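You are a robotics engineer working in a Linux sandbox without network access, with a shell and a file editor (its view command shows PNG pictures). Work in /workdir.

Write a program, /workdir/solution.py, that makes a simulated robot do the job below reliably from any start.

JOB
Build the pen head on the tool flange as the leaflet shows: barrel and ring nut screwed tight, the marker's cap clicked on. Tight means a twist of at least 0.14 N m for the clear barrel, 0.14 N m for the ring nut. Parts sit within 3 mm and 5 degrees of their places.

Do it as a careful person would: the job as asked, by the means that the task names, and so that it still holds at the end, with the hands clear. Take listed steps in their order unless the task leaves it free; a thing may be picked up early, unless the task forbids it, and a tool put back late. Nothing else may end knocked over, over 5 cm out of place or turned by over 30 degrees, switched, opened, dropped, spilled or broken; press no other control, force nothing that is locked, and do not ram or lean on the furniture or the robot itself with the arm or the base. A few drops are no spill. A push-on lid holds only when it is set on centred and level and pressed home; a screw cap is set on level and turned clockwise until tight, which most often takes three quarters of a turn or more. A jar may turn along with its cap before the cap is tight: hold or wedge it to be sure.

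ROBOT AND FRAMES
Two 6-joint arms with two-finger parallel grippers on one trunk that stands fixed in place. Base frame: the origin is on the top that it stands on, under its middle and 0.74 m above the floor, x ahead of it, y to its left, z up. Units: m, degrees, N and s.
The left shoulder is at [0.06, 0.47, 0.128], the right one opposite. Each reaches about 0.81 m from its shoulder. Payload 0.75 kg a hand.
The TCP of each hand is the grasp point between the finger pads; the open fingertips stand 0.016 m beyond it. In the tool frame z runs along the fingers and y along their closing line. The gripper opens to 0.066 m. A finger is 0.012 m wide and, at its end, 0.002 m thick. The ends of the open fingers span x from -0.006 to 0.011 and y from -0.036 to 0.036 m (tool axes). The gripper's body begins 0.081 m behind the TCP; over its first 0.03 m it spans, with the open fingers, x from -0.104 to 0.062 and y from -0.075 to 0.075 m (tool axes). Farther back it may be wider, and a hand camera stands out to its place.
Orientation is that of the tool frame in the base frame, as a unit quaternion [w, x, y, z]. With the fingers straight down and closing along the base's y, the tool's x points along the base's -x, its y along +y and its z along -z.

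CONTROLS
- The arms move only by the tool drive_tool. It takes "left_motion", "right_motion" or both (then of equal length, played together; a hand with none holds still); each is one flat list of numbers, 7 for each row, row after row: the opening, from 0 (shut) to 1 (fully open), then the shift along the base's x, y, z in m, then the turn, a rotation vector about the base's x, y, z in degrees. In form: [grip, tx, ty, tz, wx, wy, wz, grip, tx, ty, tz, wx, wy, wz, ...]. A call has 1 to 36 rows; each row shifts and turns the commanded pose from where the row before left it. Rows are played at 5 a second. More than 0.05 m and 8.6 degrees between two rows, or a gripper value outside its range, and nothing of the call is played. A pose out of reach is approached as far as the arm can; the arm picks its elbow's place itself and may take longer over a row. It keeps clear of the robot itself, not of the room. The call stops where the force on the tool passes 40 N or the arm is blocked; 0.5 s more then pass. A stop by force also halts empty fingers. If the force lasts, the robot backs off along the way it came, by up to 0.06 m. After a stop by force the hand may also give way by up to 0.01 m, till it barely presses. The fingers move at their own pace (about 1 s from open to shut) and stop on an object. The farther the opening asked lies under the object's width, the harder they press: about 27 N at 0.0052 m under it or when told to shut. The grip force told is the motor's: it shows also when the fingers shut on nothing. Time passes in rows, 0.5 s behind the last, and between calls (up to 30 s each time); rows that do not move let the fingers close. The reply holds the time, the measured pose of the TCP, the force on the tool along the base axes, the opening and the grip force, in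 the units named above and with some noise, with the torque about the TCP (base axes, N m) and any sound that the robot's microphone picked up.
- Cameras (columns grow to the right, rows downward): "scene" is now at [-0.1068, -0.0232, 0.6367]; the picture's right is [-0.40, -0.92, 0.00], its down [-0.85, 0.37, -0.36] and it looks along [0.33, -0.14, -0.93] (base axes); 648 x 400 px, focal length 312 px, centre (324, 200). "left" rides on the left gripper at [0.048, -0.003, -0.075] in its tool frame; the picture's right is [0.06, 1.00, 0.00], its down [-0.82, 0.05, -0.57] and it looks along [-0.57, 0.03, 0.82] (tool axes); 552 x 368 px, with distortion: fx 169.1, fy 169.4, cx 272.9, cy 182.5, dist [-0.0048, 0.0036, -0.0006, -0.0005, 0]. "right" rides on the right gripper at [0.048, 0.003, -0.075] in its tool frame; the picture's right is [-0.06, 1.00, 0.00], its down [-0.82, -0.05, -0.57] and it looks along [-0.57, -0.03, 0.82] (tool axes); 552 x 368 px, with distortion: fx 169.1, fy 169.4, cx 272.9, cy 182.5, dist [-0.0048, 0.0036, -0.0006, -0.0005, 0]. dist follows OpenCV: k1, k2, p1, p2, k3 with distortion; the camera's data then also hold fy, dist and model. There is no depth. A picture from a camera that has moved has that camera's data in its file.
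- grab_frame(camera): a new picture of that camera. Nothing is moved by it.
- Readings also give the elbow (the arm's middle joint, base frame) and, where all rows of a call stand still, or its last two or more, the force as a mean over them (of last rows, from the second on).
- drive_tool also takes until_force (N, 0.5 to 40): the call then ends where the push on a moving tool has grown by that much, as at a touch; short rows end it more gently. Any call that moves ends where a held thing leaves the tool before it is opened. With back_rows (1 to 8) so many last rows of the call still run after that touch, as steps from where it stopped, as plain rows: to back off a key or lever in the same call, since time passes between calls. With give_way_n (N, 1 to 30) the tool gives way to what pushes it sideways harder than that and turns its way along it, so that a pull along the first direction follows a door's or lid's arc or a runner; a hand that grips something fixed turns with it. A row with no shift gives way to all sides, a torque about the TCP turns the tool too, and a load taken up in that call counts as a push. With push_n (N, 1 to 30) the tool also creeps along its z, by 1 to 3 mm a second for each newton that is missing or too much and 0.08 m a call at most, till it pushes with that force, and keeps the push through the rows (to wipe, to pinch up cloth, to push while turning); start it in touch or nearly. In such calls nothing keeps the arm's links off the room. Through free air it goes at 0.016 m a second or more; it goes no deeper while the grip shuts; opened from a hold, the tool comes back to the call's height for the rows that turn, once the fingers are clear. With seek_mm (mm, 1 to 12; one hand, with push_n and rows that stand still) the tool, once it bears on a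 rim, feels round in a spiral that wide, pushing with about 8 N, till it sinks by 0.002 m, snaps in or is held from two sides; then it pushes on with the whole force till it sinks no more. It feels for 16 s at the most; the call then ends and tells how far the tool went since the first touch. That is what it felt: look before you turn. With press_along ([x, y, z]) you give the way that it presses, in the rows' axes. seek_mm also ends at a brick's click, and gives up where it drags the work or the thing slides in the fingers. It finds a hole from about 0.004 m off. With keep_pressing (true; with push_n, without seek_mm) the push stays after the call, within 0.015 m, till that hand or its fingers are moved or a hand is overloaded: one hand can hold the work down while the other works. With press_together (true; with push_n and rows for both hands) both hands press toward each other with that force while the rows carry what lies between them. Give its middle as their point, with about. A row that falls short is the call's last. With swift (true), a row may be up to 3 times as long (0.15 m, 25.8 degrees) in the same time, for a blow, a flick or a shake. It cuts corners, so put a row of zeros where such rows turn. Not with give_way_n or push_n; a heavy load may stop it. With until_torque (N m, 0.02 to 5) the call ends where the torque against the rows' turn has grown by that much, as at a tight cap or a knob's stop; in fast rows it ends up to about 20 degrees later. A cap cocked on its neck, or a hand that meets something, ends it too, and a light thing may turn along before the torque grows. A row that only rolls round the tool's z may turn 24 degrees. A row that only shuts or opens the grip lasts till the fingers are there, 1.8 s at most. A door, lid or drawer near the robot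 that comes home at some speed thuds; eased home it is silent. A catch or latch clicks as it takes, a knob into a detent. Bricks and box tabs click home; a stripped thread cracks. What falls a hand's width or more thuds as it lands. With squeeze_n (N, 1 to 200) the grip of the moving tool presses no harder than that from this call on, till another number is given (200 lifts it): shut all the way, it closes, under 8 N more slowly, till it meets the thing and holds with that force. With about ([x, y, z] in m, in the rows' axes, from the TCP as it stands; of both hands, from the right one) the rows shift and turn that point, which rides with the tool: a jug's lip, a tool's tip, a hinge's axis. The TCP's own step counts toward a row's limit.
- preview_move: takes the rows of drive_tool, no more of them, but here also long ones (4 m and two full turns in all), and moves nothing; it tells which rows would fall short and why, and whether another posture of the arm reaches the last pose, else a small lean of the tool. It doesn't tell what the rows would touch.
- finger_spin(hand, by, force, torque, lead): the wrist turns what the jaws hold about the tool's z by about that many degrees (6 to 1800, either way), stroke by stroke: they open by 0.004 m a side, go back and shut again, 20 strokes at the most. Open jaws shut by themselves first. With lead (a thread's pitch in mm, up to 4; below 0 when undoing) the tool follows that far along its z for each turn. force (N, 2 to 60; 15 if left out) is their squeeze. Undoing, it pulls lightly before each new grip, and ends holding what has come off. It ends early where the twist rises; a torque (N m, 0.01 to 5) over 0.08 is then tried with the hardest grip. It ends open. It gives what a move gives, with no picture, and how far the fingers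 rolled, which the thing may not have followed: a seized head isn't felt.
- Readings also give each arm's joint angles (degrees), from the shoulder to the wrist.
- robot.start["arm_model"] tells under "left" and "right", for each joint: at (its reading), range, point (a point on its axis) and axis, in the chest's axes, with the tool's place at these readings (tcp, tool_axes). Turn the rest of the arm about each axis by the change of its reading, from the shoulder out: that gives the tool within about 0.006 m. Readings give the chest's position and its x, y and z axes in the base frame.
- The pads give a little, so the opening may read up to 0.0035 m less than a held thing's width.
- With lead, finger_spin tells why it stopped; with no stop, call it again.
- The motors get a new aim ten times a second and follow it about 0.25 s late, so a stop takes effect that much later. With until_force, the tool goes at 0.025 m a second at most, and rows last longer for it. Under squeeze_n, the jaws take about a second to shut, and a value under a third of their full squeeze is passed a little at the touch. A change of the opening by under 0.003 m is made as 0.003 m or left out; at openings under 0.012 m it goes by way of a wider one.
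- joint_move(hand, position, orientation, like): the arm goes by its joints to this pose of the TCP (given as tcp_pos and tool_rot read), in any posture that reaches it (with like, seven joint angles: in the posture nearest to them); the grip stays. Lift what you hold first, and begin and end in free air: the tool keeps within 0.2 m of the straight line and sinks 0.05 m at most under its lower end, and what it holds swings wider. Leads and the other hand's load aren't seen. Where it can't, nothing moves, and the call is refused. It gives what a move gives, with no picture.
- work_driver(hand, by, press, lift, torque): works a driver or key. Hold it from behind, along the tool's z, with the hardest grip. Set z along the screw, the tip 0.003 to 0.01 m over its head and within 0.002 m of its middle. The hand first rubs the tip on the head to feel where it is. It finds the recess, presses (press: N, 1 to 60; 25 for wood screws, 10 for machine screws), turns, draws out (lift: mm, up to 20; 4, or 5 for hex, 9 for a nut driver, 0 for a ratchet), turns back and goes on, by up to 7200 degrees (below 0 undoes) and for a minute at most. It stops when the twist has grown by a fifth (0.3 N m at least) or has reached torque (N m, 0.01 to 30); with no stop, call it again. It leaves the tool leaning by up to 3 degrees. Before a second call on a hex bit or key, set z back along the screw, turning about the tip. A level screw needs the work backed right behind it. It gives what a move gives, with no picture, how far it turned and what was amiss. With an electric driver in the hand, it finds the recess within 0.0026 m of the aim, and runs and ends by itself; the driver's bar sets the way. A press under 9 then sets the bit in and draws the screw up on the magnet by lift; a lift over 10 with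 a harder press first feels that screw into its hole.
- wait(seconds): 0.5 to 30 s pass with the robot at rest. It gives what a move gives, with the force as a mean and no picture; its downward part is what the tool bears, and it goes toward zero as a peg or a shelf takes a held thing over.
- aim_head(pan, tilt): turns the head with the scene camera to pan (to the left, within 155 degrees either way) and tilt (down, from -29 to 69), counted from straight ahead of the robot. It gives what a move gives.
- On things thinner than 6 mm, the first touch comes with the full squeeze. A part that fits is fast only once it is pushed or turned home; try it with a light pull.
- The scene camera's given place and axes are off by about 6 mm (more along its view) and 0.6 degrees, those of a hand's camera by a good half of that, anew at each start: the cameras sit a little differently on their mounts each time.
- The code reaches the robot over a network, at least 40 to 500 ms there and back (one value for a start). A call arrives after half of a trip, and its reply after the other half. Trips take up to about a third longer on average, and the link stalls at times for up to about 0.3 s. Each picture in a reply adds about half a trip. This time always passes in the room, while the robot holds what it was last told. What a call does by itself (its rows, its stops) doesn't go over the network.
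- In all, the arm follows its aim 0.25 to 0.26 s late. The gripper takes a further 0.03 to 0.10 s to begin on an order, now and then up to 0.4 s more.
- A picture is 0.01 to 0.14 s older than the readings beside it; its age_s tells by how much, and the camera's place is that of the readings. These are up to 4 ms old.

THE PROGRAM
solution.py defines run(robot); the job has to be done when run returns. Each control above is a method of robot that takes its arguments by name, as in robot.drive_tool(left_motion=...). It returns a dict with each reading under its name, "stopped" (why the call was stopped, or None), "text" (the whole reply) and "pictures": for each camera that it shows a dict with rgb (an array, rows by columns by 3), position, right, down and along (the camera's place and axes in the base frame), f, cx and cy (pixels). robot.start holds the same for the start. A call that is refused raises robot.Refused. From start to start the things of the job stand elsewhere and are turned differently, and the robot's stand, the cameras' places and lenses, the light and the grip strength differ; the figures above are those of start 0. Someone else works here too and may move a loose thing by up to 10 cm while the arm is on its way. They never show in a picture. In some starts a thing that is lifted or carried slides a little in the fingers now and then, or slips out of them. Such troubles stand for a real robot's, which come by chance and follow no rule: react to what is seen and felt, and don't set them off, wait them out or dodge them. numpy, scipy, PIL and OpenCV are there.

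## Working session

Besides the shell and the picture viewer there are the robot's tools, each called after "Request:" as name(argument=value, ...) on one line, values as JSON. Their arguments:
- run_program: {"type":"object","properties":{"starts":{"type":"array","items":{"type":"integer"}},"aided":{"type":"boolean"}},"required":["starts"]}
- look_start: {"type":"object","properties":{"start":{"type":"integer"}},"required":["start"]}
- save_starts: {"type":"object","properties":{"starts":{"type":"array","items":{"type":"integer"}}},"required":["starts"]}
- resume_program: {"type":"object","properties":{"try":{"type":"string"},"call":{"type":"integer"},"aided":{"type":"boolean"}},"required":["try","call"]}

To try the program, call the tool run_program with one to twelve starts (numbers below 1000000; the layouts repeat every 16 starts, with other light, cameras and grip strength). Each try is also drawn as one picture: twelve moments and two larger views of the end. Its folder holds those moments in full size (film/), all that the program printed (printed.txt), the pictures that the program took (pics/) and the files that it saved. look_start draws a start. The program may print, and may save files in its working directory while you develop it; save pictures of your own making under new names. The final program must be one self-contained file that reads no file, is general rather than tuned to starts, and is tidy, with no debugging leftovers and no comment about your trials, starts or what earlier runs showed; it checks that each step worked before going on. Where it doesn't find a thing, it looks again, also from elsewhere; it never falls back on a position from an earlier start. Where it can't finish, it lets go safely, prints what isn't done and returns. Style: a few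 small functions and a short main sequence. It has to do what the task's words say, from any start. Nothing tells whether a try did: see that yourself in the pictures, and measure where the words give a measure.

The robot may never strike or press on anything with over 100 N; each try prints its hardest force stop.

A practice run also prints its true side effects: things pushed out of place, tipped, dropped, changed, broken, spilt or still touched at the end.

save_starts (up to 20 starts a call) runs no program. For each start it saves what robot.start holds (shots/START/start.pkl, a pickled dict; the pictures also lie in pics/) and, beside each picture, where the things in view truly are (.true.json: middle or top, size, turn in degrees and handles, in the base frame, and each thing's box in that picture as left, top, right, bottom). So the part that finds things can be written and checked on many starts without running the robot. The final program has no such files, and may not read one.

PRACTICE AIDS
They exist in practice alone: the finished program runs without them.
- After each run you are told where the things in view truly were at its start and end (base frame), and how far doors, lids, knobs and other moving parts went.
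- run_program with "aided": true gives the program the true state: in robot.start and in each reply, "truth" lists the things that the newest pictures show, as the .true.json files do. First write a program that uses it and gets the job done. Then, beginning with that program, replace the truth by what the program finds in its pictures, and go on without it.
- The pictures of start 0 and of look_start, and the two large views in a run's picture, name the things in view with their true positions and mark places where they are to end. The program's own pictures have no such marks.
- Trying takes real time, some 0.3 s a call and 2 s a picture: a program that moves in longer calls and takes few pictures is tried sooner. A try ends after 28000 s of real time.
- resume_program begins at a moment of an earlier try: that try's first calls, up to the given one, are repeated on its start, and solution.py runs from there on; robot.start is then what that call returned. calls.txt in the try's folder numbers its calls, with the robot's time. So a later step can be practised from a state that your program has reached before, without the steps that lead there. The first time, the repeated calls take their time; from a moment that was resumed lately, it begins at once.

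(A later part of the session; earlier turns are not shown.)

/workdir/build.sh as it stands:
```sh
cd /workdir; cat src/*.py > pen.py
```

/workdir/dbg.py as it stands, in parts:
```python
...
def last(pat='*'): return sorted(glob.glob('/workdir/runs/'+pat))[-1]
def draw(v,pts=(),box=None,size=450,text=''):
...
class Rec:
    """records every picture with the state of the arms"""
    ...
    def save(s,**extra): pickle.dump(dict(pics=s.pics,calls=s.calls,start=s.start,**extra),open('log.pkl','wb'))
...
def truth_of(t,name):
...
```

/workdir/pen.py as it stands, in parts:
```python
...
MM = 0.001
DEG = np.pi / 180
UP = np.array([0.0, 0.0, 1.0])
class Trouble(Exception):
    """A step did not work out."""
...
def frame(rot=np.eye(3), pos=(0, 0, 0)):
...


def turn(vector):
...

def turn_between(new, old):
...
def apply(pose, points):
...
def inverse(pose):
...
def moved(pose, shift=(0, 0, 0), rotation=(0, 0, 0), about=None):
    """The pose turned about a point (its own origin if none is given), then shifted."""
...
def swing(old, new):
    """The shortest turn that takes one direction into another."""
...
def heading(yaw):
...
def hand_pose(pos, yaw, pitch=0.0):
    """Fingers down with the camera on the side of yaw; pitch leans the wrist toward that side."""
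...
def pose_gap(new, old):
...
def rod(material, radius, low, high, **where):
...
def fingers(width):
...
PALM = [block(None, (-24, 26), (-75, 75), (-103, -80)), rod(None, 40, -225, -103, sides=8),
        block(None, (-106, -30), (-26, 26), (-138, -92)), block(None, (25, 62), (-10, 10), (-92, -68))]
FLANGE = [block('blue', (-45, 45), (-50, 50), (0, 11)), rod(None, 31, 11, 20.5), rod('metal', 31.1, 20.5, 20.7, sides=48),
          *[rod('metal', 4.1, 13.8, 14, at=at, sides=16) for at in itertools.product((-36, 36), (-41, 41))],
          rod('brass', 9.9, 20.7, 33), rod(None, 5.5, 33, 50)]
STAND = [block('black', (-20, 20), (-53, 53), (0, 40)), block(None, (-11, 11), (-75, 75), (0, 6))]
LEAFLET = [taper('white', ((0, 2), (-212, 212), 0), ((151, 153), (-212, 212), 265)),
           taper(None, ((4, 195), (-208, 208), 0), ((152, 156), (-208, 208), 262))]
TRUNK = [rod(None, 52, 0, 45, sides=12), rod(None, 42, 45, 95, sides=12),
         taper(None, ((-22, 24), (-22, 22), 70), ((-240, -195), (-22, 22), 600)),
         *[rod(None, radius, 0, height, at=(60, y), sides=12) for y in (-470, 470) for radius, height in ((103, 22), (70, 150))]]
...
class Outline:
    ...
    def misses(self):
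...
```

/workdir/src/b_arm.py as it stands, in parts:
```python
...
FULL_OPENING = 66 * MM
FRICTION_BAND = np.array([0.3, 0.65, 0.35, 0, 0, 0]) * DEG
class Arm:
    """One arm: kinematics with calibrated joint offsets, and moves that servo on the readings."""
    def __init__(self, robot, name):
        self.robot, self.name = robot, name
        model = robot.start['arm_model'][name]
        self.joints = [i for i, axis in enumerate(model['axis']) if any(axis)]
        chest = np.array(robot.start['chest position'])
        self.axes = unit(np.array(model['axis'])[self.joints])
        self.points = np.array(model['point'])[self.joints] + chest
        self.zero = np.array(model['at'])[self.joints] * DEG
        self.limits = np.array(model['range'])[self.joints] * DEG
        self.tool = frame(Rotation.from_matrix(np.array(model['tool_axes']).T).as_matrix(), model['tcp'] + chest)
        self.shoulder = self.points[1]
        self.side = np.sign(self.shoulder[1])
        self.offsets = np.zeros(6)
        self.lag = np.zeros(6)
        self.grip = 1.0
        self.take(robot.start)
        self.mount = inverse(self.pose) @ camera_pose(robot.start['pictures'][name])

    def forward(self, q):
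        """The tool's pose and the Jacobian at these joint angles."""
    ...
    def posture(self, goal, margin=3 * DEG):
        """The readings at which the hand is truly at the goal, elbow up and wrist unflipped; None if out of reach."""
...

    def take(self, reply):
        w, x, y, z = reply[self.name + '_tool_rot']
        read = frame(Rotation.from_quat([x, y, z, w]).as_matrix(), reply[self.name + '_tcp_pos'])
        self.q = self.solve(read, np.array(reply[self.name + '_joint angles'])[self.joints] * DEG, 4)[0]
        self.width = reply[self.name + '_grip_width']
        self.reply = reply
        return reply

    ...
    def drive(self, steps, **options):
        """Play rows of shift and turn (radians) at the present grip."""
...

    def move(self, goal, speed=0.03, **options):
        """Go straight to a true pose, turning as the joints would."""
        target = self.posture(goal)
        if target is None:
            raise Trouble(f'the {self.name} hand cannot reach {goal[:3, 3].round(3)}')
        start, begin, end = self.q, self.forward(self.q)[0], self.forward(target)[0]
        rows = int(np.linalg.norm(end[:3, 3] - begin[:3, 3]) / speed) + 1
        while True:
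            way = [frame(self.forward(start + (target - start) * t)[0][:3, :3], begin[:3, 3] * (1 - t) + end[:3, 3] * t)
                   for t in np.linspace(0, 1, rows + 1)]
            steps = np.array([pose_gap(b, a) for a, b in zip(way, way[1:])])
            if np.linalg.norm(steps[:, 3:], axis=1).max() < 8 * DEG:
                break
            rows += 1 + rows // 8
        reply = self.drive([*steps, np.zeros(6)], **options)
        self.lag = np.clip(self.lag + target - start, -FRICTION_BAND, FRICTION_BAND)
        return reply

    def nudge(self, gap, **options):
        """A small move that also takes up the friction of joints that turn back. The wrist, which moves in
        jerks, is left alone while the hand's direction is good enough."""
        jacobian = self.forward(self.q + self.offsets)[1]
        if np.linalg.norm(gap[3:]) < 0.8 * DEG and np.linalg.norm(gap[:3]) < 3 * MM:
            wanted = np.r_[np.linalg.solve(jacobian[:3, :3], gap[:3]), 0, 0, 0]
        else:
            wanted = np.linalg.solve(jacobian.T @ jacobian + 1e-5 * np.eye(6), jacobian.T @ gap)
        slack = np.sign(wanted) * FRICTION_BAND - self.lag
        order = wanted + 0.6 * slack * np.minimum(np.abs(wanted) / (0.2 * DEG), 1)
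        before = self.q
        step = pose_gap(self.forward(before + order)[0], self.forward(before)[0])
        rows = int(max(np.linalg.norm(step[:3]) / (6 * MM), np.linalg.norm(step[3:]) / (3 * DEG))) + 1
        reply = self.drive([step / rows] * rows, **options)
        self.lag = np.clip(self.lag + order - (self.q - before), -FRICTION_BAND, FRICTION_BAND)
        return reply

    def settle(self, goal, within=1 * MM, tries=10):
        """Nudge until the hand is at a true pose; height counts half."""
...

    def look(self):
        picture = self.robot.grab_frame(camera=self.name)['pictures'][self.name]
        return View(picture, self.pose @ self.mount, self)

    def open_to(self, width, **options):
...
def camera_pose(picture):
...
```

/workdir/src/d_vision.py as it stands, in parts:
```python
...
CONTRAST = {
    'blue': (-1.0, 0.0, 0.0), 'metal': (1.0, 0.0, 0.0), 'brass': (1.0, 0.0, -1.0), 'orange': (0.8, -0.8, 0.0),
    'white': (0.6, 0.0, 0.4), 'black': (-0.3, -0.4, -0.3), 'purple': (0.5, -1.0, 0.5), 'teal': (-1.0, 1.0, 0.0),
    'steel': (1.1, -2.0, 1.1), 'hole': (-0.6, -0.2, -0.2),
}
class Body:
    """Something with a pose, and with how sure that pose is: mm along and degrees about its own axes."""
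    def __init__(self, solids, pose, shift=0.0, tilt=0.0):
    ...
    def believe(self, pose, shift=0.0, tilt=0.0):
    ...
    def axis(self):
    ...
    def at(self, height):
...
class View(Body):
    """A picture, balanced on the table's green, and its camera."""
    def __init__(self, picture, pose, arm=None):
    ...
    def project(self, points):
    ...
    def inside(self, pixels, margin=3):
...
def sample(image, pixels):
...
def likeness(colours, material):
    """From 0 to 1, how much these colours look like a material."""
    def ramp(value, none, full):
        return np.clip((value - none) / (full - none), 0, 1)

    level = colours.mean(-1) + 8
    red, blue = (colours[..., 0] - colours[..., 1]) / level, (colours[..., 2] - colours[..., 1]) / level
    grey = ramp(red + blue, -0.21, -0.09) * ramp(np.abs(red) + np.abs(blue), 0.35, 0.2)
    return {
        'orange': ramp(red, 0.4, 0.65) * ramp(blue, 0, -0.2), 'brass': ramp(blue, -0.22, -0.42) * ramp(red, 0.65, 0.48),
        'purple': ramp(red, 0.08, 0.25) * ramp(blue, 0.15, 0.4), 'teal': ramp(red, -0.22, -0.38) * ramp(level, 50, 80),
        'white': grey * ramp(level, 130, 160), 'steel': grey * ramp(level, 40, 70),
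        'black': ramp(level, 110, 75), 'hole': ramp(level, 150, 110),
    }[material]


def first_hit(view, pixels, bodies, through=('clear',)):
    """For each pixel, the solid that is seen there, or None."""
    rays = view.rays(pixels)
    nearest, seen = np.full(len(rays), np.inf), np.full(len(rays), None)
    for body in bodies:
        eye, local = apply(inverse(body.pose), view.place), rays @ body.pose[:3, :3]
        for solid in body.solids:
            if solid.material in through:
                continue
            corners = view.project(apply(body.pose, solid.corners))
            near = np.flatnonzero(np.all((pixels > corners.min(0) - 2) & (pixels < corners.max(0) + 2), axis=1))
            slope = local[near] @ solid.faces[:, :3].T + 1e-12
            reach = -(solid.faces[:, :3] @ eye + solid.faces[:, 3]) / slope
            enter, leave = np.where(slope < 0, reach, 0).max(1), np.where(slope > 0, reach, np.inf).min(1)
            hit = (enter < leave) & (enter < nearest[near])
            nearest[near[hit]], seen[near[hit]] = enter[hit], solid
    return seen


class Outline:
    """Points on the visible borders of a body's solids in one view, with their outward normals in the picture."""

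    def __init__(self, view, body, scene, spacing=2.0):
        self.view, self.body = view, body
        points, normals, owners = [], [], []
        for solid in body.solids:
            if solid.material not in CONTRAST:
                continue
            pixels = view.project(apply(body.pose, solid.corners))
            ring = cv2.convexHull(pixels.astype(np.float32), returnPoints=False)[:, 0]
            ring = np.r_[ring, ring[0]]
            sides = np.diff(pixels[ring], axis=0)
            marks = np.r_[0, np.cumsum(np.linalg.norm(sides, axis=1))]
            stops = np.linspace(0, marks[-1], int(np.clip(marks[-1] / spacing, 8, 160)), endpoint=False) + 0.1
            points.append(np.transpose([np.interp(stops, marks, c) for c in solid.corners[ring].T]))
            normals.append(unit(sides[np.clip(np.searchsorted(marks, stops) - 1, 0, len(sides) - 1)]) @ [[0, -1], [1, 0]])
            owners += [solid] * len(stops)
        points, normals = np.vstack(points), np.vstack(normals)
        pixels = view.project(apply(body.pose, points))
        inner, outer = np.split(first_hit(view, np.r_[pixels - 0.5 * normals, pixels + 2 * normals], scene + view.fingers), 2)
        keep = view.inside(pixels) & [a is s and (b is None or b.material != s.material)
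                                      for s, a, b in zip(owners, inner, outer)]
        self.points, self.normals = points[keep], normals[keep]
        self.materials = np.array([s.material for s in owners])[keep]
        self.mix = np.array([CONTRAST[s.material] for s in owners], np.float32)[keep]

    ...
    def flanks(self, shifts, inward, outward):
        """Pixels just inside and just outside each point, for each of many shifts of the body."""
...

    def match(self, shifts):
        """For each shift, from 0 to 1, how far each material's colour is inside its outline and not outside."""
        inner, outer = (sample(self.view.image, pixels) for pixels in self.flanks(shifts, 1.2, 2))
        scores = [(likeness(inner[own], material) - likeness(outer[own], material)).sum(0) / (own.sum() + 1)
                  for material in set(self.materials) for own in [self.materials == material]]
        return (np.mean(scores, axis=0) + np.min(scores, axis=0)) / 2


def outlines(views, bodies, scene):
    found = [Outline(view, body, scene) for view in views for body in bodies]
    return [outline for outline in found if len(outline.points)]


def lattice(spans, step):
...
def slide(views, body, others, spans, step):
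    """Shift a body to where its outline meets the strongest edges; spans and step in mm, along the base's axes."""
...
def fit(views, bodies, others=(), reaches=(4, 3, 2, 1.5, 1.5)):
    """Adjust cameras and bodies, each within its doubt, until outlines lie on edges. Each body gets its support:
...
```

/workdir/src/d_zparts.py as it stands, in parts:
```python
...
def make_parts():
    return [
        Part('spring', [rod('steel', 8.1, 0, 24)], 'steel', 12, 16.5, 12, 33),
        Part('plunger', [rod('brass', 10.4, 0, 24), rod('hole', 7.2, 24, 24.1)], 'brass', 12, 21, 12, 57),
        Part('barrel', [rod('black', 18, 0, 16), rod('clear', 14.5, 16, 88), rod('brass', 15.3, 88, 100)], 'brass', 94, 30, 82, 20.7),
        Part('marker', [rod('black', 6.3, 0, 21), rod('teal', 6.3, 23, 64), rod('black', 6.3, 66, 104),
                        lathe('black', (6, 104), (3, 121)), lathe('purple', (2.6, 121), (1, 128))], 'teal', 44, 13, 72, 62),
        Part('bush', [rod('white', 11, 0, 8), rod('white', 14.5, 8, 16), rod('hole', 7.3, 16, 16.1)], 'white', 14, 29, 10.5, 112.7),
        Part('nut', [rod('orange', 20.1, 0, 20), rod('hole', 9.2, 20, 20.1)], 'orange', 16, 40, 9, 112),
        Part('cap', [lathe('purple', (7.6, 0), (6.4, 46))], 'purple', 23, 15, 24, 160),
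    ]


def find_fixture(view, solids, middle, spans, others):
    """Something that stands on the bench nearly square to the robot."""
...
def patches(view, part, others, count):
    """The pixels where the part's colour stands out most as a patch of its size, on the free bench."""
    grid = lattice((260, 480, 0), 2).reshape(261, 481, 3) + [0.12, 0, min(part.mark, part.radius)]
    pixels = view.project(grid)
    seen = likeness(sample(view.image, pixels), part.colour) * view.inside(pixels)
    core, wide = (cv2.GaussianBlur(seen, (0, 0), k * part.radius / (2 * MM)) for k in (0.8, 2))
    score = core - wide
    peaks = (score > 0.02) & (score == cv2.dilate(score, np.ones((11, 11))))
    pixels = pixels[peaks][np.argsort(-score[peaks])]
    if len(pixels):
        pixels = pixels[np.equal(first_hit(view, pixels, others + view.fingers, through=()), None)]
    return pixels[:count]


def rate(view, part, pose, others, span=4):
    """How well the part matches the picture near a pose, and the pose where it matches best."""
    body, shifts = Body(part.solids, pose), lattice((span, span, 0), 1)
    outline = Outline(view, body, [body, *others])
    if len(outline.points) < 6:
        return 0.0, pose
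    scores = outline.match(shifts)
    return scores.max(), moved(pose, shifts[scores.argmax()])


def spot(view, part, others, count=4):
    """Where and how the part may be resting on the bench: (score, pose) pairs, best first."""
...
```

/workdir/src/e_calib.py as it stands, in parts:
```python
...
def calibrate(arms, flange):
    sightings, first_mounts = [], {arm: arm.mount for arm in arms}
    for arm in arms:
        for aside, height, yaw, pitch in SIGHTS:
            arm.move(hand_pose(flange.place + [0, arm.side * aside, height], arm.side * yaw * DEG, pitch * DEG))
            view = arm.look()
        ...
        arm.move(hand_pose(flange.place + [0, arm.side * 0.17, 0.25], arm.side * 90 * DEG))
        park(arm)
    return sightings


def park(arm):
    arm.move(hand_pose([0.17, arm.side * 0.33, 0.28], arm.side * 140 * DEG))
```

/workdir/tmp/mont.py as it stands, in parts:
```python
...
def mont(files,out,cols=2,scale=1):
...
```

```bash
cd /workdir && python - <<'E'
s=open('/workdir/src/d_vision.py').read()
s=s.replace("'steel': (1.1, -2.0, 1.1), 'hole': (-0.6, -0.2, -0.2),","'steel': (1.1, -2.0, 1.1), 'clear': (-0.5, -0.5, 1.0), 'hole': (-0.6, -0.2, -0.2),")
s=s.replace("""        'black': ramp(level, 110, 75), 'hole': ramp(level, 150, 110),
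""","""        'clear': ramp(blue - red, 0.03, 0.11) * ramp(level, 80, 105), 'black': ramp(level, 110, 75), 'hole': level / -45,
""")
s=s.replace("def __init__(self, view, body, scene, spacing=2.0):","def __init__(self, view, body, scene, through=('clear',)):")
s=s.replace("if solid.material not in CONTRAST:","if solid.material in (None, *through):")
s=s.replace("marks[-1] / spacing","marks[-1] / 2")
s=s.replace("""        inner, outer = np.split(first_hit(view, np.r_[pixels - 0.5 * normals, pixels + 2 * normals], scene + view.fingers), 2)
""","""        flanks = np.r_[pixels - 0.5 * normals, pixels + 2 * normals]
        inner, outer = np.split(first_hit(view, flanks, scene + view.fingers, through), 2)
""")
i=s.index('    def match('); j=s.index('def outlines(')
s=s[:i]+'''    def match(self, shifts):
        """For each shift, how far each material's colour is inside its outline and not outside. One material scores
        up to 1; each further one adds to that if it is there and takes away if it is not."""
        inner, outer = (sample(self.view.image, pixels) for pixels in self.flanks(shifts, 1.3, 2))
        score = 0.3
        for material in set(self.materials):
            own = self.materials == material
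            gain = np.clip(likeness(inner[own], material) - likeness(outer[own], material), -1, 1)
            score += gain.sum(0) / (own.sum() + 1) - 0.3
        return score


'''+s[j:]
open('/workdir/src/d_vision.py','w').write(s)
s=open('/workdir/src/d_zparts.py').read()
s=s.replace("Outline(view, body, [body, *others])","Outline(view, body, [body, *others], through=())")
s=s.replace("rod('hole', 7.3, 16, 16.1)]","rod('hole', 7.3, 16, 16.1), rod('hole', 7.3, -0.1, 0)]").replace("rod('hole', 9.2, 20, 20.1)]","rod('hole', 9.2, 20, 20.1), rod('hole', 15.5, -0.1, 0)]")
open('/workdir/src/d_zparts.py','w').write(s)
E
sh build.sh; cd tmp; python t16.py $(seq 0 15)
```

```text
0 fl0.98 sd0.63[  3. -27.] lf0.50 |nut 1.39/0.00 e4 z1 |bar 1.07/-0.03 e2 z-0 |plu 0.91/0.00 e4 z1 |bus 1.54/0.25 e4 z1 |spr 0.88/0.36 e2 z1 3s
1 fl0.97 sd0.65[  3. -29.] lf0.94 |nut 1.48/0.00 e4 z1 |bar 0.66/0.24 e2 z-0 |plu 1.22/0.00 e5 z1 |bus 1.50/0.20 e4 z1 |spr 0.73/0.42 e3 z1 3s
2 fl0.96 sd0.61[  1. -28.] lf0.52[-91.   7.] |nut 1.33/0.00 e3 z1 |bar 0.77/0.06 e4 z-0 |plu 1.14/0.00 e7 z1 |bus 1.52/0.29 e1 z1 |spr 0.84/0.56 e7 z1 3s
3 fl0.96 sd0.62[  5. -26.] lf0.47[-91.  -1.] |nut 1.19/0.00 e7 z1 |bar 0.96/0.03 e5 z-0 |plu 0.99/0.00 e3 z1 |bus 1.54/0.47 e5 z1 |spr 0.93/0.40 e3 z1 3s
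4 fl0.98 sd0.59[  4. -27.] lf0.39[-97.  -8.] |nut 1.53/0.00 e4 z1 |bar 1.01/0.54 e3 z-0 |plu 1.23/0.00 e2 z1 |bus 1.52/0.31 e5 z1 |spr 0.82/0.47 e5 z1 3s
5 fl0.96 sd0.60[  3. -29.] lf1.00[-91.   2.] |nut 1.49/0.00 e3 z1 |bar 0.40/0.02 e8 z-0 |plu 1.20/0.00 e2 z1 |bus 0.24/0.22 e517!!! z0 |spr 0.91/0.59 e3 z1 3s
6 fl0.67 sd0.74[  5. -33.] lf0.61[-87.   4.] |nut 1.57/0.00 e5 z1 |bar 0.35/-0.04 e5 z-0 |plu 0.86/0.00 e8 z0 |bus 1.38/0.25 e10 z1 |spr 0.87/0.56 e6 z1 3s
7 fl0.98 sd0.62[  1. -28.] lf0.66[-91.  -1.] |nut 1.31/0.00 e3 z1 |bar 0.90/0.18 e6 z-0 |plu 0.85/0.00 e2 z1 |bus 1.53/0.16 e5 z1 |spr 0.91/0.42 e4 z1 3s
8 fl0.99 sd0.74[  1. -29.] lf0.69[-93.   4.] |nut 1.53/0.00 e5 z1 |bar 1.00/-0.01 e3 z-0 |plu 0.92/0.00 e7 z1 |bus 0.87/0.45 e3 z0 |spr 0.89/0.60 e1 z1 3s
9 fl0.98 sd0.69[  3. -29.] lf0.91[-93.   0.] |nut 1.52/0.00 e4 z1 |bar 0.46/0.01 e4 z-0 |plu 1.22/0.00 e2 z1 |bus 1.52/0.43 e4 z1 |spr 0.91/0.44 e4 z1 3s
10 fl0.97 sd0.63[  4. -28.] lf0.62[-92.   2.] |nut 1.51/0.00 e5 z1 |bar 0.84/0.57 e3 z-0 |plu 0.95/0.00 e2 z1 |bus 1.54/0.24 e4 z1 |spr 0.89/0.42 e3 z1 3s
11 fl0.99 sd0.61[  6. -28.] lf0.70 |nut 1.36/0.00 e4 z1 |bar 0.68/0.02 e1 z-0 |plu 1.06/0.00 e4 z1 |bus 1.55/0.24 e4 z1 |spr 0.83/0.40 e3 z1 4s
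12 fl0.99 sd0.59[  3. -30.] lf0.75[-91.   1.] |nut 1.34/0.00 e3 z1 |bar 0.72/0.32 e5 z-0 |plu 1.16/0.00 e4 z1 |bus 1.49/0.23 e3 z1 |spr 0.89/0.40 e3 z1 4s
13 fl0.96 sd0.71[  4. -33.] lf0.79[-88.   5.] |nut 1.11/0.00 e4 z1 |bar 0.92/0.19 e3 z-0 |plu 0.75/0.00 e2 z1 |bus 1.48/0.12 e8 z1 |spr 0.87/0.42 e1 z1 3s
14 fl0.97 sd0.61[  2. -25.] lf0.45 |nut 1.37/0.00 e4 z1 |bar 0.91/0.15 e4 z-0 |plu 1.20/0.00 e6 z1 |bus 1.55/0.11 e5 z1 |spr 0.85/0.48 e3 z1 3s
15 fl0.97 sd0.61[  2. -28.] lf0.66[-90.  -2.] |nut 1.51/0.00 e3 z1 |bar 0.88/0.27 e3 z-0 |plu 1.06/0.00 e3 z1 |bus 1.55/0.30 e4 z1 |spr 0.90/0.48 e3 z1 3s
```

```bash
cd /workdir && python - <<'E'
s=open('/workdir/src/d_vision.py').read()
s=s.replace('''            corners = view.project(apply(body.pose, solid.corners))
            near = np.flatnonzero(np.all((pixels > corners.min(0) - 2) & (pixels < corners.max(0) + 2), axis=1))
''','''            corners = apply(body.pose, solid.corners)
            box, behind = view.project(corners), ((corners - view.place) @ view.axis).min() < 0.01
            near = np.flatnonzero(behind | np.all((pixels > box.min(0) - 2) & (pixels < box.max(0) + 2), axis=1))
''')
open('/workdir/src/d_vision.py','w').write(s)
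s=open('/workdir/src/d_zparts.py').read()
s=s.replace('''view.inside(pixels)
    core''','''view.inside(pixels)
    if seen.any():
        seen[seen > 0] *= np.equal(first_hit(view, pixels[seen > 0], others + view.fingers, through=()), None)
    core''')
s=s.replace('''    pixels = pixels[peaks][np.argsort(-score[peaks])]
    if len(pixels):
        pixels = pixels[np.equal(first_hit(view, pixels, others + view.fingers, through=()), None)]
    return pixels[:count]
''','''    return pixels[peaks][np.argsort(-score[peaks])][:count]
''')
open('/workdir/src/d_zparts.py','w').write(s)

s=open('/workdir/src/b_arm.py').read()
i=s.index('    def move('); j=s.index('    def nudge(')
s=s[:i]+'''    def way(self, start, end, stride):
        """Poses between two postures: along a straight line, turning as the joints would."""
        begin, finish = self.forward(start)[0][:3, 3], self.forward(end)[0][:3, 3]
        rows = int(np.linalg.norm(finish - begin) / stride) + 1
        while True:
            poses = [frame(self.forward(start + (end - start) * t)[0][:3, :3], begin + (finish - begin) * t)
                     for t in np.linspace(0, 1, rows + 1)]
            if max(np.linalg.norm(turn_between(b, a)) for a, b in zip(poses, poses[1:])) < 8 * DEG:
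                return poses
            rows += 1 + rows // 4

    def steps_to(self, goal, stride):
        target = self.posture(goal)
        if target is None:
            raise Trouble(f'the {self.name} hand cannot reach {goal[:3, 3].round(3)}')
        poses = self.way(self.q, target, stride)
        return [pose_gap(b, a) for a, b in zip(poses, poses[1:])]

    def move(self, goal, stride=0.03, **options):
        """Go straight to a true pose."""
        start = self.q
        reply = self.drive([*self.steps_to(goal, stride), np.zeros(6)], **options)
        self.lag = np.clip(self.lag + self.q - start, -FRICTION_BAND, FRICTION_BAND)
        return reply

'''+s[j:]
s=s.replace("        self.grip = 1.0\n","        self.grip = 1.0\n        self.load, self.hold = None, None\n")
s=s.replace('''    def look(self):''','''    def putting(self, place, axis=UP):
        """The pose of the hand that puts the lower end of its load at a place, along an axis."""
        load = self.pose @ self.hold
        return moved(self.pose, place - load[:3, 3], swing(load[:3, 2], axis), about=load[:3, 3])

    def look(self):''')
open('/workdir/src/b_arm.py','w').write(s)
E
cat > src/f_bench.py <<'E'


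# ---------------------------------------------------------------- the bench

def fill(xs, ys, zs, pitch=15):
    return np.array(list(itertools.product(*[np.linspace(a, b, int((b - a) / pitch) + 2) for a, b in (xs, ys, zs)]))) * MM


PALM_POINTS = np.vstack([fill(*np.c_[solid.corners.min(0), solid.corners.max(0)] / MM * [[1], [1], [1]]) for solid in PALM])
PALM_POINTS = PALM_POINTS[(PALM_POINTS[:, 2] > -0.14) | (np.hypot(*PALM_POINTS[:, :2].T) < 0.043)]


def finger_points(width):
    ends = np.array([solid.corners.reshape(3, 4, 3) for solid in fingers(width)])
    return np.vstack([np.linspace(ends[:, k], ends[:, k + 1], count).reshape(-1, 3) for k, count in ((0, 12), (1, 4))])


def distance(points, bodies):
    """How far each point is at least from all of these bodies."""
    nearest = np.full(len(points), np.inf)
    for body in bodies:
        local = apply(inverse(body.pose), points)
        for solid in body.solids:
            nearest = np.minimum(nearest, (local @ solid.faces[:, :3].T + solid.faces[:, 3]).max(1))
    return nearest


def raised(pose, height):
    return moved(pose, UP * max(height - pose[2, 3], 0))


class Bench:
    """The two arms and what is known to be around them."""

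    def __init__(self, robot):
        self.robot = robot
        self.arms = [Arm(robot, 'left'), Arm(robot, 'right')]
        self.parts = {part.name: part for part in make_parts()}
        self.fixtures = [Body(TRUNK, frame())]
        self.flange = self.stand = None
        self.built = []

    def other(self, arm):
        return self.arms[arm is self.arms[0]]

    def hand(self, arm, pose=None):
        return Body(PALM + fingers(arm.width), arm.pose if pose is None else pose)

    def things(self, *without):
        for arm in self.arms:
            if arm.load:
                arm.load.pose = arm.pose @ arm.hold
        return self.fixtures + [part for part in self.parts.values() if part.known and part not in without]

    def overview(self):
        picture = self.robot.grab_frame(camera='scene')['pictures']['scene']
        return View(picture, camera_pose(picture))

    def room(self, arm, poses, bodies, width=None, floor=-1.0):
        """The least room left around the hand and its load at these poses; the palm needs more than the fingers."""
        near = finger_points(arm.width if width is None else width)
        if arm.load:
            near = np.vstack([near, apply(arm.hold, arm.load.corners[::4])])
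        needs = np.r_[np.zeros(len(near)), np.full(len(PALM_POINTS), 8 * MM)]
        clouds = [apply(pose, np.vstack([near, PALM_POINTS])) for pose in poses]
        return min((np.minimum(distance(cloud, bodies), cloud[:, 2] - floor) - needs).min() for cloud in clouds)

    def route_room(self, arm, route, bodies):
        postures = [arm.q] + [arm.posture(pose) for pose in route]
        if any(q is None for q in postures):
            return -np.inf
        poses = [pose for a, b in zip(postures, postures[1:]) for pose in arm.way(a + arm.offsets, b + arm.offsets, 0.02)]
        return self.room(arm, poses, bodies, floor=0.02)

    def travel(self, arm, goal):
        """Go to a pose by the shortest of a few routes that keeps clear of everything."""
        start, bodies = arm.pose, self.things(arm.load) + [self.hand(self.other(arm))]
        enough = min(25 * MM, self.room(arm, [start, goal], bodies, floor=0.02) - 2 * MM)
        routes = [[goal]]
        for height in (0.14, 0.19, 0.23, 0.27):
            up, over = raised(start, height), raised(goal, height)
            hub = hand_pose([0.15, arm.side * 0.25, max(up[2, 3], over[2, 3])], arm.side * 90 * DEG)
            routes += [[up, over, goal], [up, hub, over, goal]]
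        rooms = []
        for route in routes:
            rooms.append(self.route_room(arm, route, bodies))
            if rooms[-1] >= enough:
                break
        if max(rooms) < min(enough, 0):
            raise Trouble(f'no free way for the {arm.name} hand')
        for pose in routes[np.argmax(rooms)]:
            if np.abs(pose_gap(pose, arm.pose)).max() > 5 * MM and arm.move(pose)['stopped']:
                raise Trouble(f'the {arm.name} hand was stopped: {arm.reply["stopped"]}')

    def park(self, arm):
        self.travel(arm, hand_pose([0.17, arm.side * 0.33, 0.28], arm.side * 140 * DEG))

    def survey(self):
        """Find the fixtures, calibrate the arms on the flange and find the parts."""
        for arm in self.arms:
            arm.move(raised(moved(arm.pose, [-0.03, 0, 0]), 0.28))
            self.park(arm)
        view = self.overview()
        self.flange = find_fixture(view, FLANGE, (0.14, 0, 0), (100, 160, 0), self.fixtures)
        if self.flange.support < 0.5:
            raise Trouble('the flange is not in sight')
        for solids, middle, spans in ((STAND, (0.14, -0.2, 0), (100, 120, 0)), (LEAFLET, (0.25, 0, 0), (90, 150, 0))):
            self.fixtures.append(find_fixture(view, solids, middle, spans, [self.flange, *self.fixtures]))
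        self.stand = self.fixtures[1]
        seen_at = self.flange.place
        calibrate(self.arms, self.flange)
        self.skew = self.flange.place - seen_at
        for body in self.fixtures[1:]:
            body.pose = moved(body.pose, self.skew)
        self.fixtures.append(self.flange)
        for name, slot in (('marker', (0, 0.03, 0.004)), ('cap', (0, -0.03, 0.034))):
            self.parts[name].pose, self.parts[name].known = frame(pos=apply(self.stand.pose, slot)), True
        self.locate_loose()

    def locate_loose(self):
        view = self.overview()
        view.pose = moved(view.pose, self.skew)
        for name in ('nut', 'barrel', 'plunger', 'bush', 'spring'):
            part = self.parts[name]
            if part not in self.built:
                found = spot(view, part, self.things(part))
                part.known = bool(found)
                if found:
                    part.pose = found[0][1]
E
cat > src/g_hands.py <<'E'


# ---------------------------------------------------------------- picking

PAD_MIDDLE = 2 * MM
FINGERTIP = 17 * MM
PLAY = 14 * MM


def end_grasp(part, yaw):
    """The hand's pose for holding a part from its upper end."""
    return part.pose @ hand_pose(UP * (part.pinch + FINGERTIP) - heading(yaw) * PAD_MIDDLE, yaw)


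def grasps(part):
    if part.axis[2] > 0.9:
        return [end_grasp(part, yaw) for yaw in np.arange(0, 360, 15) * DEG]
    middle, yaw = part.at(part.length / 2), np.arctan2(part.axis[1], part.axis[0])
    place = np.r_[middle[:2], max(middle[2] - 6 * MM, 2 * MM) + FINGERTIP]
    return [hand_pose(place - heading(way) * PAD_MIDDLE, way) for way in (yaw, yaw + np.pi)]


def over(grasp, part):
    """The pose straight above a grasp in which the fingertips are well clear of the part."""
    return raised(grasp, apply(part.pose, part.corners)[:, 2].max() + FINGERTIP + 30 * MM)


def choose_grasp(bench, part, arms):
    """The arm and pose with the most room and the least turn of the wrist."""
    options = []
    for arm, grasp in itertools.product(arms, grasps(part)):
        q = arm.posture(grasp)
        if q is not None and arm.posture(over(grasp, part)) is not None:
            room = bench.room(arm, [grasp, over(grasp, part)], bench.things(part), part.waist + PLAY)
            reach = np.linalg.norm(grasp[:3, 3] - arm.shoulder)
            options.append((min(room, 20 * MM) - 2 * MM * abs(q[5]) - 0.03 * reach, room, arm, grasp))
    if not options:
        raise Trouble(f'the {part.name} is out of reach')
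    return max(options, key=lambda option: option[0])[2:]


def refine(bench, view, part):
    """Find a part that rests near where it is thought to be in a hand's picture."""
    others = bench.things(part)
    if part.place[2] > 0.003 and part.axis[2] > 0.9:
        slide([view], part, others, (12, 12, 0), 1)
    else:
        found = [pair for pair in spot(view, part, others, 3) if pair[0] > 0.4]
        if not found:
            return False
        part.pose = found[0][1]
    upright = abs(part.axis[2]) > 0.9
    fit([view], [part.believe(part.pose, (3, 3, 1.5) if upright else 2, 0.3 if upright else (4, 4, 0))], others)
    return part.support > 0.4


def pick(bench, part):
    arm, grasp = choose_grasp(bench, part, bench.arms)
    arm.open_to(part.waist + PLAY, squeeze_n=200)
    bench.travel(arm, over(grasp, part))
    if not refine(bench, arm.look(), part):
        raise Trouble(f'the {part.name} is not where it was seen')
    arm, grasp = choose_grasp(bench, part, [arm])
    bench.travel(arm, over(grasp, part))
    arm.settle(moved(over(grasp, part), -20 * MM * UP), 1.5 * MM)
    refine(bench, arm.look(), part)
    arm, grasp = choose_grasp(bench, part, [arm])
    arm.move(grasp, 8 * MM)
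    arm.settle(grasp, 0.8 * MM)
    arm.open_to(0)
    if abs(arm.width - part.waist + MM) > 3.5 * MM:
        raise Trouble(f'the fingers missed the {part.name}')
    arm.load, arm.hold = part, inverse(arm.pose) @ part.pose
    arm.hold[1, 3] -= apply(arm.hold, UP * part.pinch)[1]
    glide(arm, moved(grasp, UP * 45 * MM), 10 * MM)
    return arm


def glide(arm, goal, stride):
    """Move in short steps, steering back to the straight line at each."""
    start = arm.pose
    count = int(np.linalg.norm(goal[:3, 3] - start[:3, 3]) / stride) + 1
    for k in range(count):
        gap = pose_gap(goal, arm.pose)
        gap[2] -= (goal[2, 3] - start[2, 3]) * (1 - (k + 1) / count)
        arm.nudge(gap)


# ---------------------------------------------------------------- setting parts in

def choose_stance(bench, arm, hover, seat):
    """The holding hand's pose at the hover place, and a pose from which the other hand can watch."""
    helper, bodies, options = bench.other(arm), bench.things(arm.load), []
    now = np.arctan2(arm.pose[1, 0], arm.pose[0, 0])
    for rank, yaw in enumerate((150, 180, 135, 210, 30, 0)):
        poses = [moved(arm.putting(place), rotation=UP * (arm.side * yaw * DEG - now), about=place) for place in (hover, seat)]
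        if all(arm.posture(pose) is not None for pose in poses) and bench.room(arm, poses[:1], bodies) > 0:
            break
    else:
        raise Trouble(f'no room to set the {arm.load.name} in')
    bodies = bodies + [bench.hand(arm, pose) for pose in poses]
    for bearing, away, above in itertools.product((90, 75, 105, 60, 120), (0.09, 0.11, 0.13, 0.15), (0.03, 0.06, 0.09)):
        bearing = helper.side * bearing * DEG
        pose = hand_pose(hover + heading(bearing) * away + UP * above, bearing, 35 * DEG)
        q = helper.posture(pose)
        if q is not None and q[4] > 15 * DEG:
            room = bench.room(helper, [pose], bodies, FULL_OPENING, floor=0.04)
            options.append((3 * min(room, 15 * MM) - away - 0.2 * abs(above - 0.06) - 0.02 * abs(np.cos(bearing)), room, pose))
    best = max(options, key=lambda option: option[0], default=(0, -1))
    if best[1] < 0:
        raise Trouble(f'no place from which to watch the {arm.load.name}')
    return poses[0], best[2]


def measure(bench, arm, loose=(), span=5):
    """Look with both hands; update how the load is held and where these other parts are."""
    part, views = arm.load, [hand.look() for hand in (arm, bench.other(arm))]
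    hands = [bench.hand(hand) for hand in bench.arms]
    for view in views:
        view.believe(view.pose, 0.7, 0.4)
    others = bench.things(part, *loose) + hands
    fit(views, [bench.flange], [part, *loose, *others], reaches=(3, 2))
    slide(views, part, [*loose, *others], (span, span, span), 1)
    part.believe(part.pose, 2, (3, 3, 0))
    for body in loose:
        body.believe(body.pose, (1.5, 1.5, 1), (1.5, 1.5, 0))
    fit(views, [bench.flange, part, *loose], [body for body in others if body is not bench.flange], reaches=(3, 2, 1.5, 1.5))
    arm.hold = inverse(arm.pose) @ part.pose
    return views


def line_up(bench, arm, target, loose=()):
    """Bring the load's lower end just over a target, which is a function as it may be seen to be elsewhere."""
    part, helper = arm.load, bench.other(arm)
    hover, watch = choose_stance(bench, arm, target() + 15 * MM * UP, bench.flange.at(part.seat))
    helper.open_to(FULL_OPENING)
    bench.travel(arm, hover)
    bench.travel(helper, watch)
    measure(bench, arm, loose)
    for height in (8, 3, 3, 3):
        arm.settle(arm.putting(target() + height * MM * UP), 0.5 * MM)
        measure(bench, arm, loose, 2)
        if height == 3 and np.linalg.norm((part.place - target())[:2]) < 0.7 * MM:
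            break


def let_go(bench, arm):
    part = arm.load
    part.pose, arm.load = arm.pose @ arm.hold, None
    arm.open_to(part.waist + PLAY)
    top = max(body.at(body.length)[2] for body in [part, *bench.built])
    glide(arm, raised(arm.pose, top + FINGERTIP + 15 * MM), 15 * MM)
E
sed -i 's/ \/ MM \* \[\[1\], \[1\], \[1\]\])/ \/ MM)/' src/f_bench.py
sed -i 's/^        park(arm)$/        arm.move(hand_pose([0.17, arm.side * 0.33, 0.28], arm.side * 140 * DEG))/' src/e_calib.py
python - <<'E'
s=open('/workdir/src/e_calib.py').read(); s=s[:s.index('\n\ndef park')]; open('/workdir/src/e_calib.py','w').write(s)
E
sh build.sh; cd tmp; python t16.py 5 8; grep -n "preview" ../runs/*/calls.txt | head -3; ls ../runs/008_start12; head -5 ../runs/008_start12/calls.txt | cut -c1-200
```

```text
5 fl0.96 sd0.60[  3. -29.] lf1.00[-91.   2.] |nut 1.49/0.00 e3 z1 |bar 0.40/0.02 e8 z-0 |plu 1.20/0.00 e2 z1 |bus 1.56/0.24 e4 z1 |spr 0.91/0.28 e3 z1 3s
8 fl0.99 sd0.74[  1. -29.] lf0.69[-93.   4.] |nut 1.53/0.00 e5 z1 |bar 1.00/-0.01 e3 z-0 |plu 0.92/0.00 e7 z1 |bus 0.95/0.45 e3 z0 |spr 0.89/0.33 e1 z1 3s
../runs/003_start0/calls.txt:1:1 0.1 s preview_move
../runs/003_start0/calls.txt:3:3 2.8 s preview_move
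../runs/003_start0/calls.txt:6:6 6.6 s preview_move
calls.txt
film
film.png
log.pkl
out.txt
pics
printed.txt
solution.py
1 1.2 s drive_tool
2 4.1 s drive_tool
3 5.3 s drive_tool
4 7.3 s drive_tool
5 7.5 s grab_frame
```

```bash
cd /workdir && python - <<'E'
s=open('src/g_hands.py').read()
s=s.replace('''    """The hand's pose for holding a part from its upper end."""
    return part.pose @ hand_pose(''','''    """The hand's pose, in the part's frame, for holding it from its upper end."""
    return hand_pose(''').replace("return [end_grasp(part, yaw) for","return [part.pose @ end_grasp(part, yaw) for")
s=s.replace('''# ---------------------------------------------------------------- setting parts in
''','''def choose_meeting(bench, giver):
    """Where the giving hand shows the upper end of its load, and how the other hand takes that end."""
    part, taker, bodies, options = giver.load, bench.other(giver), bench.things(giver.load), []
    for aside, roll in itertools.product((0.09, 0.04), np.arange(0, 360, 15) * DEG):
        give = hand_pose(bench.flange.place + [0.02, aside, 0.21], giver.side * 90 * DEG, 45 * DEG) @ frame(turn(UP * roll))
        shown = give @ giver.hold
        if shown[2, 2] < 0.6 or not giver.can(give):
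            continue
        for yaw in np.arange(0, 360, 30) * DEG:
            take = shown @ end_grasp(part, yaw)
            poses = [take, moved(take, shown[:3, 2] * 0.05)]
            if all(map(taker.can, poses)):
                room = min(bench.room(taker, poses, bodies + [bench.hand(giver, give)], part.waist + PLAY),
                           bench.room(giver, [give], bodies))
                turned = abs(taker.posture(take)[5])
                options.append((min(room, 15 * MM) + 0.005 * shown[2, 2] + 0.02 * aside - 0.002 * turned, give, yaw))
    if not options:
        raise Trouble(f'no way to hand the {part.name} over')
    return max(options, key=lambda option: option[0])[1:]


def hand_over(bench, giver):
    """Pass a part that was picked up lying to the other hand, which holds it from its upper end."""
    part, taker = giver.load, bench.other(giver)
    give, yaw = choose_meeting(bench, giver)
    taker.open_to(part.waist + PLAY, squeeze_n=200)
    bench.travel(giver, give)

    def take(short):
        return giver.pose @ giver.hold @ frame(pos=UP * short) @ end_grasp(part, yaw)

    bench.travel(taker, take(0.05))
    for short in (0.05, 0.03):
        taker.settle(take(short), 1 * MM)
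        views = [taker.look(), giver.look()]
        views[1].believe(views[1].pose, 1.5, 1)
        others = [bench.hand(arm) for arm in bench.arms]
        part.pose = giver.pose @ giver.hold
        slide(views[:1], part, others, (6, 6, 6), 1)
        fit(views, [part.believe(part.pose, 3, (3, 3, 0))], others)
        giver.hold = inverse(giver.pose) @ part.pose
    taker.move(take(0), 8 * MM)
    taker.settle(take(0), 0.8 * MM)
    taker.open_to(0)
    if abs(taker.width - part.waist + MM) > 3.5 * MM:
        raise Trouble(f'the fingers missed the {part.name}')
    taker.load, taker.hold, giver.load = part, inverse(taker.pose) @ giver.pose @ giver.hold, None
    giver.open_to(part.waist + 2 * PLAY)
    giver.move(giver.pose @ frame(pos=-0.07 * UP), 15 * MM)
    bench.park(giver)
    return taker


# ---------------------------------------------------------------- setting parts in
''')
open('src/g_hands.py','w').write(s)
s=open('src/b_arm.py').read()
s=s.replace('''    def take(self, reply):''','''    def can(self, goal):
        """Whether the hand reaches a pose with the wrist well bent."""
        q = self.posture(goal, 8 * DEG)
        return q is not None and q[4] > 15 * DEG

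    def take(self, reply):''')
open('src/b_arm.py','w').write(s)
s=open('src/g_hands.py').read()
s=s.replace('''        q = helper.posture(pose)
        if q is not None and q[4] > 15 * DEG:
''','''        if helper.can(pose):
''')
open('src/g_hands.py','w').write(s)
E
sh build.sh
cat >> dbg.py <<'E'

import os, time, traceback, copy
class Dev:
    """hooks pen's functions to log what they do"""
    def __init__(s,robot,overlays=True):
        s.rec=Rec(robot); s.f=open('out.txt','w'); s.n=0; s.base=0; s.depth=[]; os.makedirs('ov',exist_ok=True); s.bench=None; s.fits=[]
        fit0=pen.__dict__.setdefault('fit_plain',pen.fit)
        def fit(views,bodies,others=(),**k):
            named=[b for b in bodies if hasattr(b,'name')]
            if named: before=([ (v.pose,v.prior,v.doubt) for v in views],[(getattr(b,'name',None),b.pose,b.prior,b.doubt) for b in bodies])
            seen=fit0(views,bodies,others,**k)
            if named and overlays:
                s.n+=1; ims=[]
                for v in views:
                    c=np.vstack([v.project(apply(b.pose,b.corners)) for b in named]); c=np.clip(c,0,[552,368]); lo,hi=c.min(0),c.max(0)
                    O=[o for o in seen if o.view is v]; px=[v.project(o.world) for o in O]; ok=[o.trust*(np.abs(o.misses())<0.8)>0.5 for o in O]
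                    good=np.vstack([p[k] for p,k in zip(px,ok)]+[np.zeros((0,2))]); bad=np.vstack([p[~k] for p,k in zip(px,ok)]+[np.full((1,2),-999.)])
                    im=draw(v,[bad,good],box=(*(lo+hi)/2,(hi-lo).max()*0.6+10),size=300)[::-1,::-1].copy()
                    cv2.putText(im,f'{s.n} {s.depth[-1] if s.depth else ""} {named[0].name}',(3,14),0,0.45,(0,255,255),1); ims.append(im)
                cv2.imwrite(f'ov/{s.n:03d}.png',np.hstack(ims))
                s.log(f'  fit{s.n}',*[f'{b.name} s{b.support:.2f} {s.rel(b)}{s.true(b)}' for b in named],*[f'flange s{b.support:.2f}' for b in bodies if b not in named])
                s.fits.append(dict(n=s.n,pics=list(range(len(s.rec.pics)-len(views),len(s.rec.pics))),before=before,after=[b.pose for b in bodies],views=[v.pose for v in views],others=[(b.solids if not hasattr(b,'name') else b.name,b.pose) for b in others],step=s.depth[-1:] ))
            return seen
        pen.fit=fit
    def rel(s,b):
        o=s.bench.flange.place
        return f'{((b.place-o)*1000).round(1)} ax{(np.degrees(b.axis[:2])).round(1)}'
    def true(s,b):
        t=truth_of(s.rec.truth,'ink' if b.name=='marker' else b.name)
        if not t: return ''
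        m=truth_of(s.start_truth,'ink'); o=np.array([0.12,m['centre'][1]+0.17,0])
        return f' T{((np.array(t["centre"])-o-b.axis*b.length/2)*1000).round(1)} t{t["tilt"]}'
    def log(s,*a): print(f'[{s.base+len(s.rec.calls)}]',*a,file=s.f,flush=True)
    def trace(s,*names):
        for n in names:
            owner=pen
            if '.' in n: c,n=n.split('.'); owner=getattr(pen,c)
            def wrap(f,n):
                def g(*a,**k):
                    s.depth.append(n); s.rec.tag=n; s.log(n,*[getattr(x,'name','') for x in a])
                    try: return f(*a,**k)
                    except Trouble as e: s.log('  TROUBLE in',n,':',e); raise
                    finally: s.depth.pop()
                return g
            setattr(owner,n,wrap(getattr(owner,n),n))
    def new(s):
        s.start_truth=s.rec.start.get('truth'); s.bench=Bench(s.rec); s.rec.arms=s.bench.arms; return s.bench
    def mark(s,name):
        b=s.bench; b.robot=None
        for a in b.arms: a.robot=None; a.reply={k:v for k,v in a.reply.items() if k!='pictures'}
        pickle.dump((b,s.base+len(s.rec.calls),s.start_truth),open(f'ck_{name}.pkl','wb')); s.log('MARK',name); s.attach(b)
    def attach(s,b):
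        b.robot=s.rec; s.bench=b; s.rec.arms=b.arms
        for a in b.arms: a.robot=s.rec
    def resume(s,run,name):
        b,s.base,s.start_truth=pickle.load(open(f'{last(run)}/ck_{name}.pkl','rb')); s.attach(b)
        for p in make_parts():
            q=b.parts[p.name]; q.__dict__.update({k:v for k,v in p.__dict__.items() if k not in('pose','prior','known','doubt')})
        return b
    def run(s,go):
        try: go(s)
        except Exception: s.log(traceback.format_exc())
        finally: s.rec.save(fits=s.fits)
    def shot(s,*cams):
        for c in cams: s.rec.grab_frame(camera=c)
        s.log('truth',*[f"{t['name'].split()[-1]}{t['centre']}t{t['tilt']}y{t['yaw']}" for t in s.rec.truth if 'leaf' not in t['name']])
E
cat > tmp/ovs.py <<'E'
import sys; sys.path[:0]=['/workdir']
from dbg import *
d=last(sys.argv[1]); fs=[f'{d}/ov/{int(k):03d}.png' for k in sys.argv[2:]] or sorted(glob.glob(d+'/ov/*.png'))
T=[im[:,k:k+300] for f in fs for im in [cv2.imread(f)] for k in range(0,im.shape[1],300)]
mont(T,'/workdir/tmp/m.png',6)
E
cat > solution.py <<'E'
import sys; sys.path.insert(0,'/workdir')
from dbg import *
def run(robot): Dev(robot).run(go)
def lower(d,arm,place,stride=5*MM):
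    for k in range(int((apply(arm.pose,arm.hold[:3,3])[2]-place[2])/stride)+3):
        gap=pose_gap(arm.putting(place),arm.pose); d.log('   gap',gap[:3]*1000,np.degrees(gap[3:]),arm.reply[arm.name+'_force'])
        if gap[2]>-0.7*MM: break
        gap[2]=max(gap[2],-stride); arm.nudge(gap)
def go(d):
    d.trace('pick','line_up','let_go','hand_over')
    b=d.new(); b.survey(); d.mark('survey'); P=b.parts; F=b.flange
    for name,entry in (('spring',0.05),('plunger',0.057)):
        arm=pen.pick(b,P[name]); pen.line_up(b,arm,lambda:F.at(entry),b.built[-1:]); d.mark(name+'_over')
        lower(d,arm,F.at(P[name].seat)); measure(b,arm,b.built[-1:],2); pen.let_go(b,arm); b.built.append(P[name]); d.shot('left','right')
        b.park(b.other(arm)); b.park(arm); d.mark(name)
    arm=pen.pick(b,P['barrel']); d.mark('barrel_up'); arm=pen.hand_over(b,arm); d.mark('handed')
    pen.line_up(b,arm,lambda:P['plunger'].at(0.024),[P['plunger']]); d.mark('barrel_over')
E
```

```text
(no output)
```

Request:
run_program(starts=[12], aided=true)

```text
start 12: the program ran to its end; ended at 192 s after 151 calls; force stops 0; side effects: none; picture: runs/009_start12/film.png
truly, at the start (base frame, m): long spring middle [0.103, 0.12, 0.012], turned 70.0 degrees; brass plunger middle [-0.037, 0.196, 0.012], turned -159.0 degrees; purple ink marker middle [0.147, -0.2, 0.068], turned -90.0 degrees; guide bush middle [0.066, -0.181, 0.008], turned -101.0 degrees; clear barrel middle [0.074, 0.207, 0.017], turned 46.0 degrees; ring nut middle [0.022, -0.096, 0.01], turned 87.0 degrees; purple marker cap middle [0.148, -0.26, 0.057], turned -90.0 degrees; leaflet middle [0.339, -0.045, 0.133], turned -91.0 degrees
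truly, at the end (base frame, m): long spring middle [0.118, -0.03, 0.044], turned 130.0 degrees; brass plunger middle [0.117, -0.03, 0.068], turned -83.0 degrees; purple ink marker middle [0.147, -0.2, 0.068], turned -90.0 degrees; guide bush middle [0.066, -0.181, 0.008], turned -101.0 degrees; clear barrel middle [0.074, 0.207, 0.017], turned 46.0 degrees; ring nut middle [0.022, -0.096, 0.01], turned 87.0 degrees; purple marker cap middle [0.148, -0.26, 0.057], turned -90.0 degrees; leaflet middle [0.339, -0.045, 0.133], turned -91.0 degrees
truly, parts that move: light switch rocker turns from -7 (shut) to 7 (open) degrees: 7 at the start, 7 to 7 on the way, 7 at the end
```

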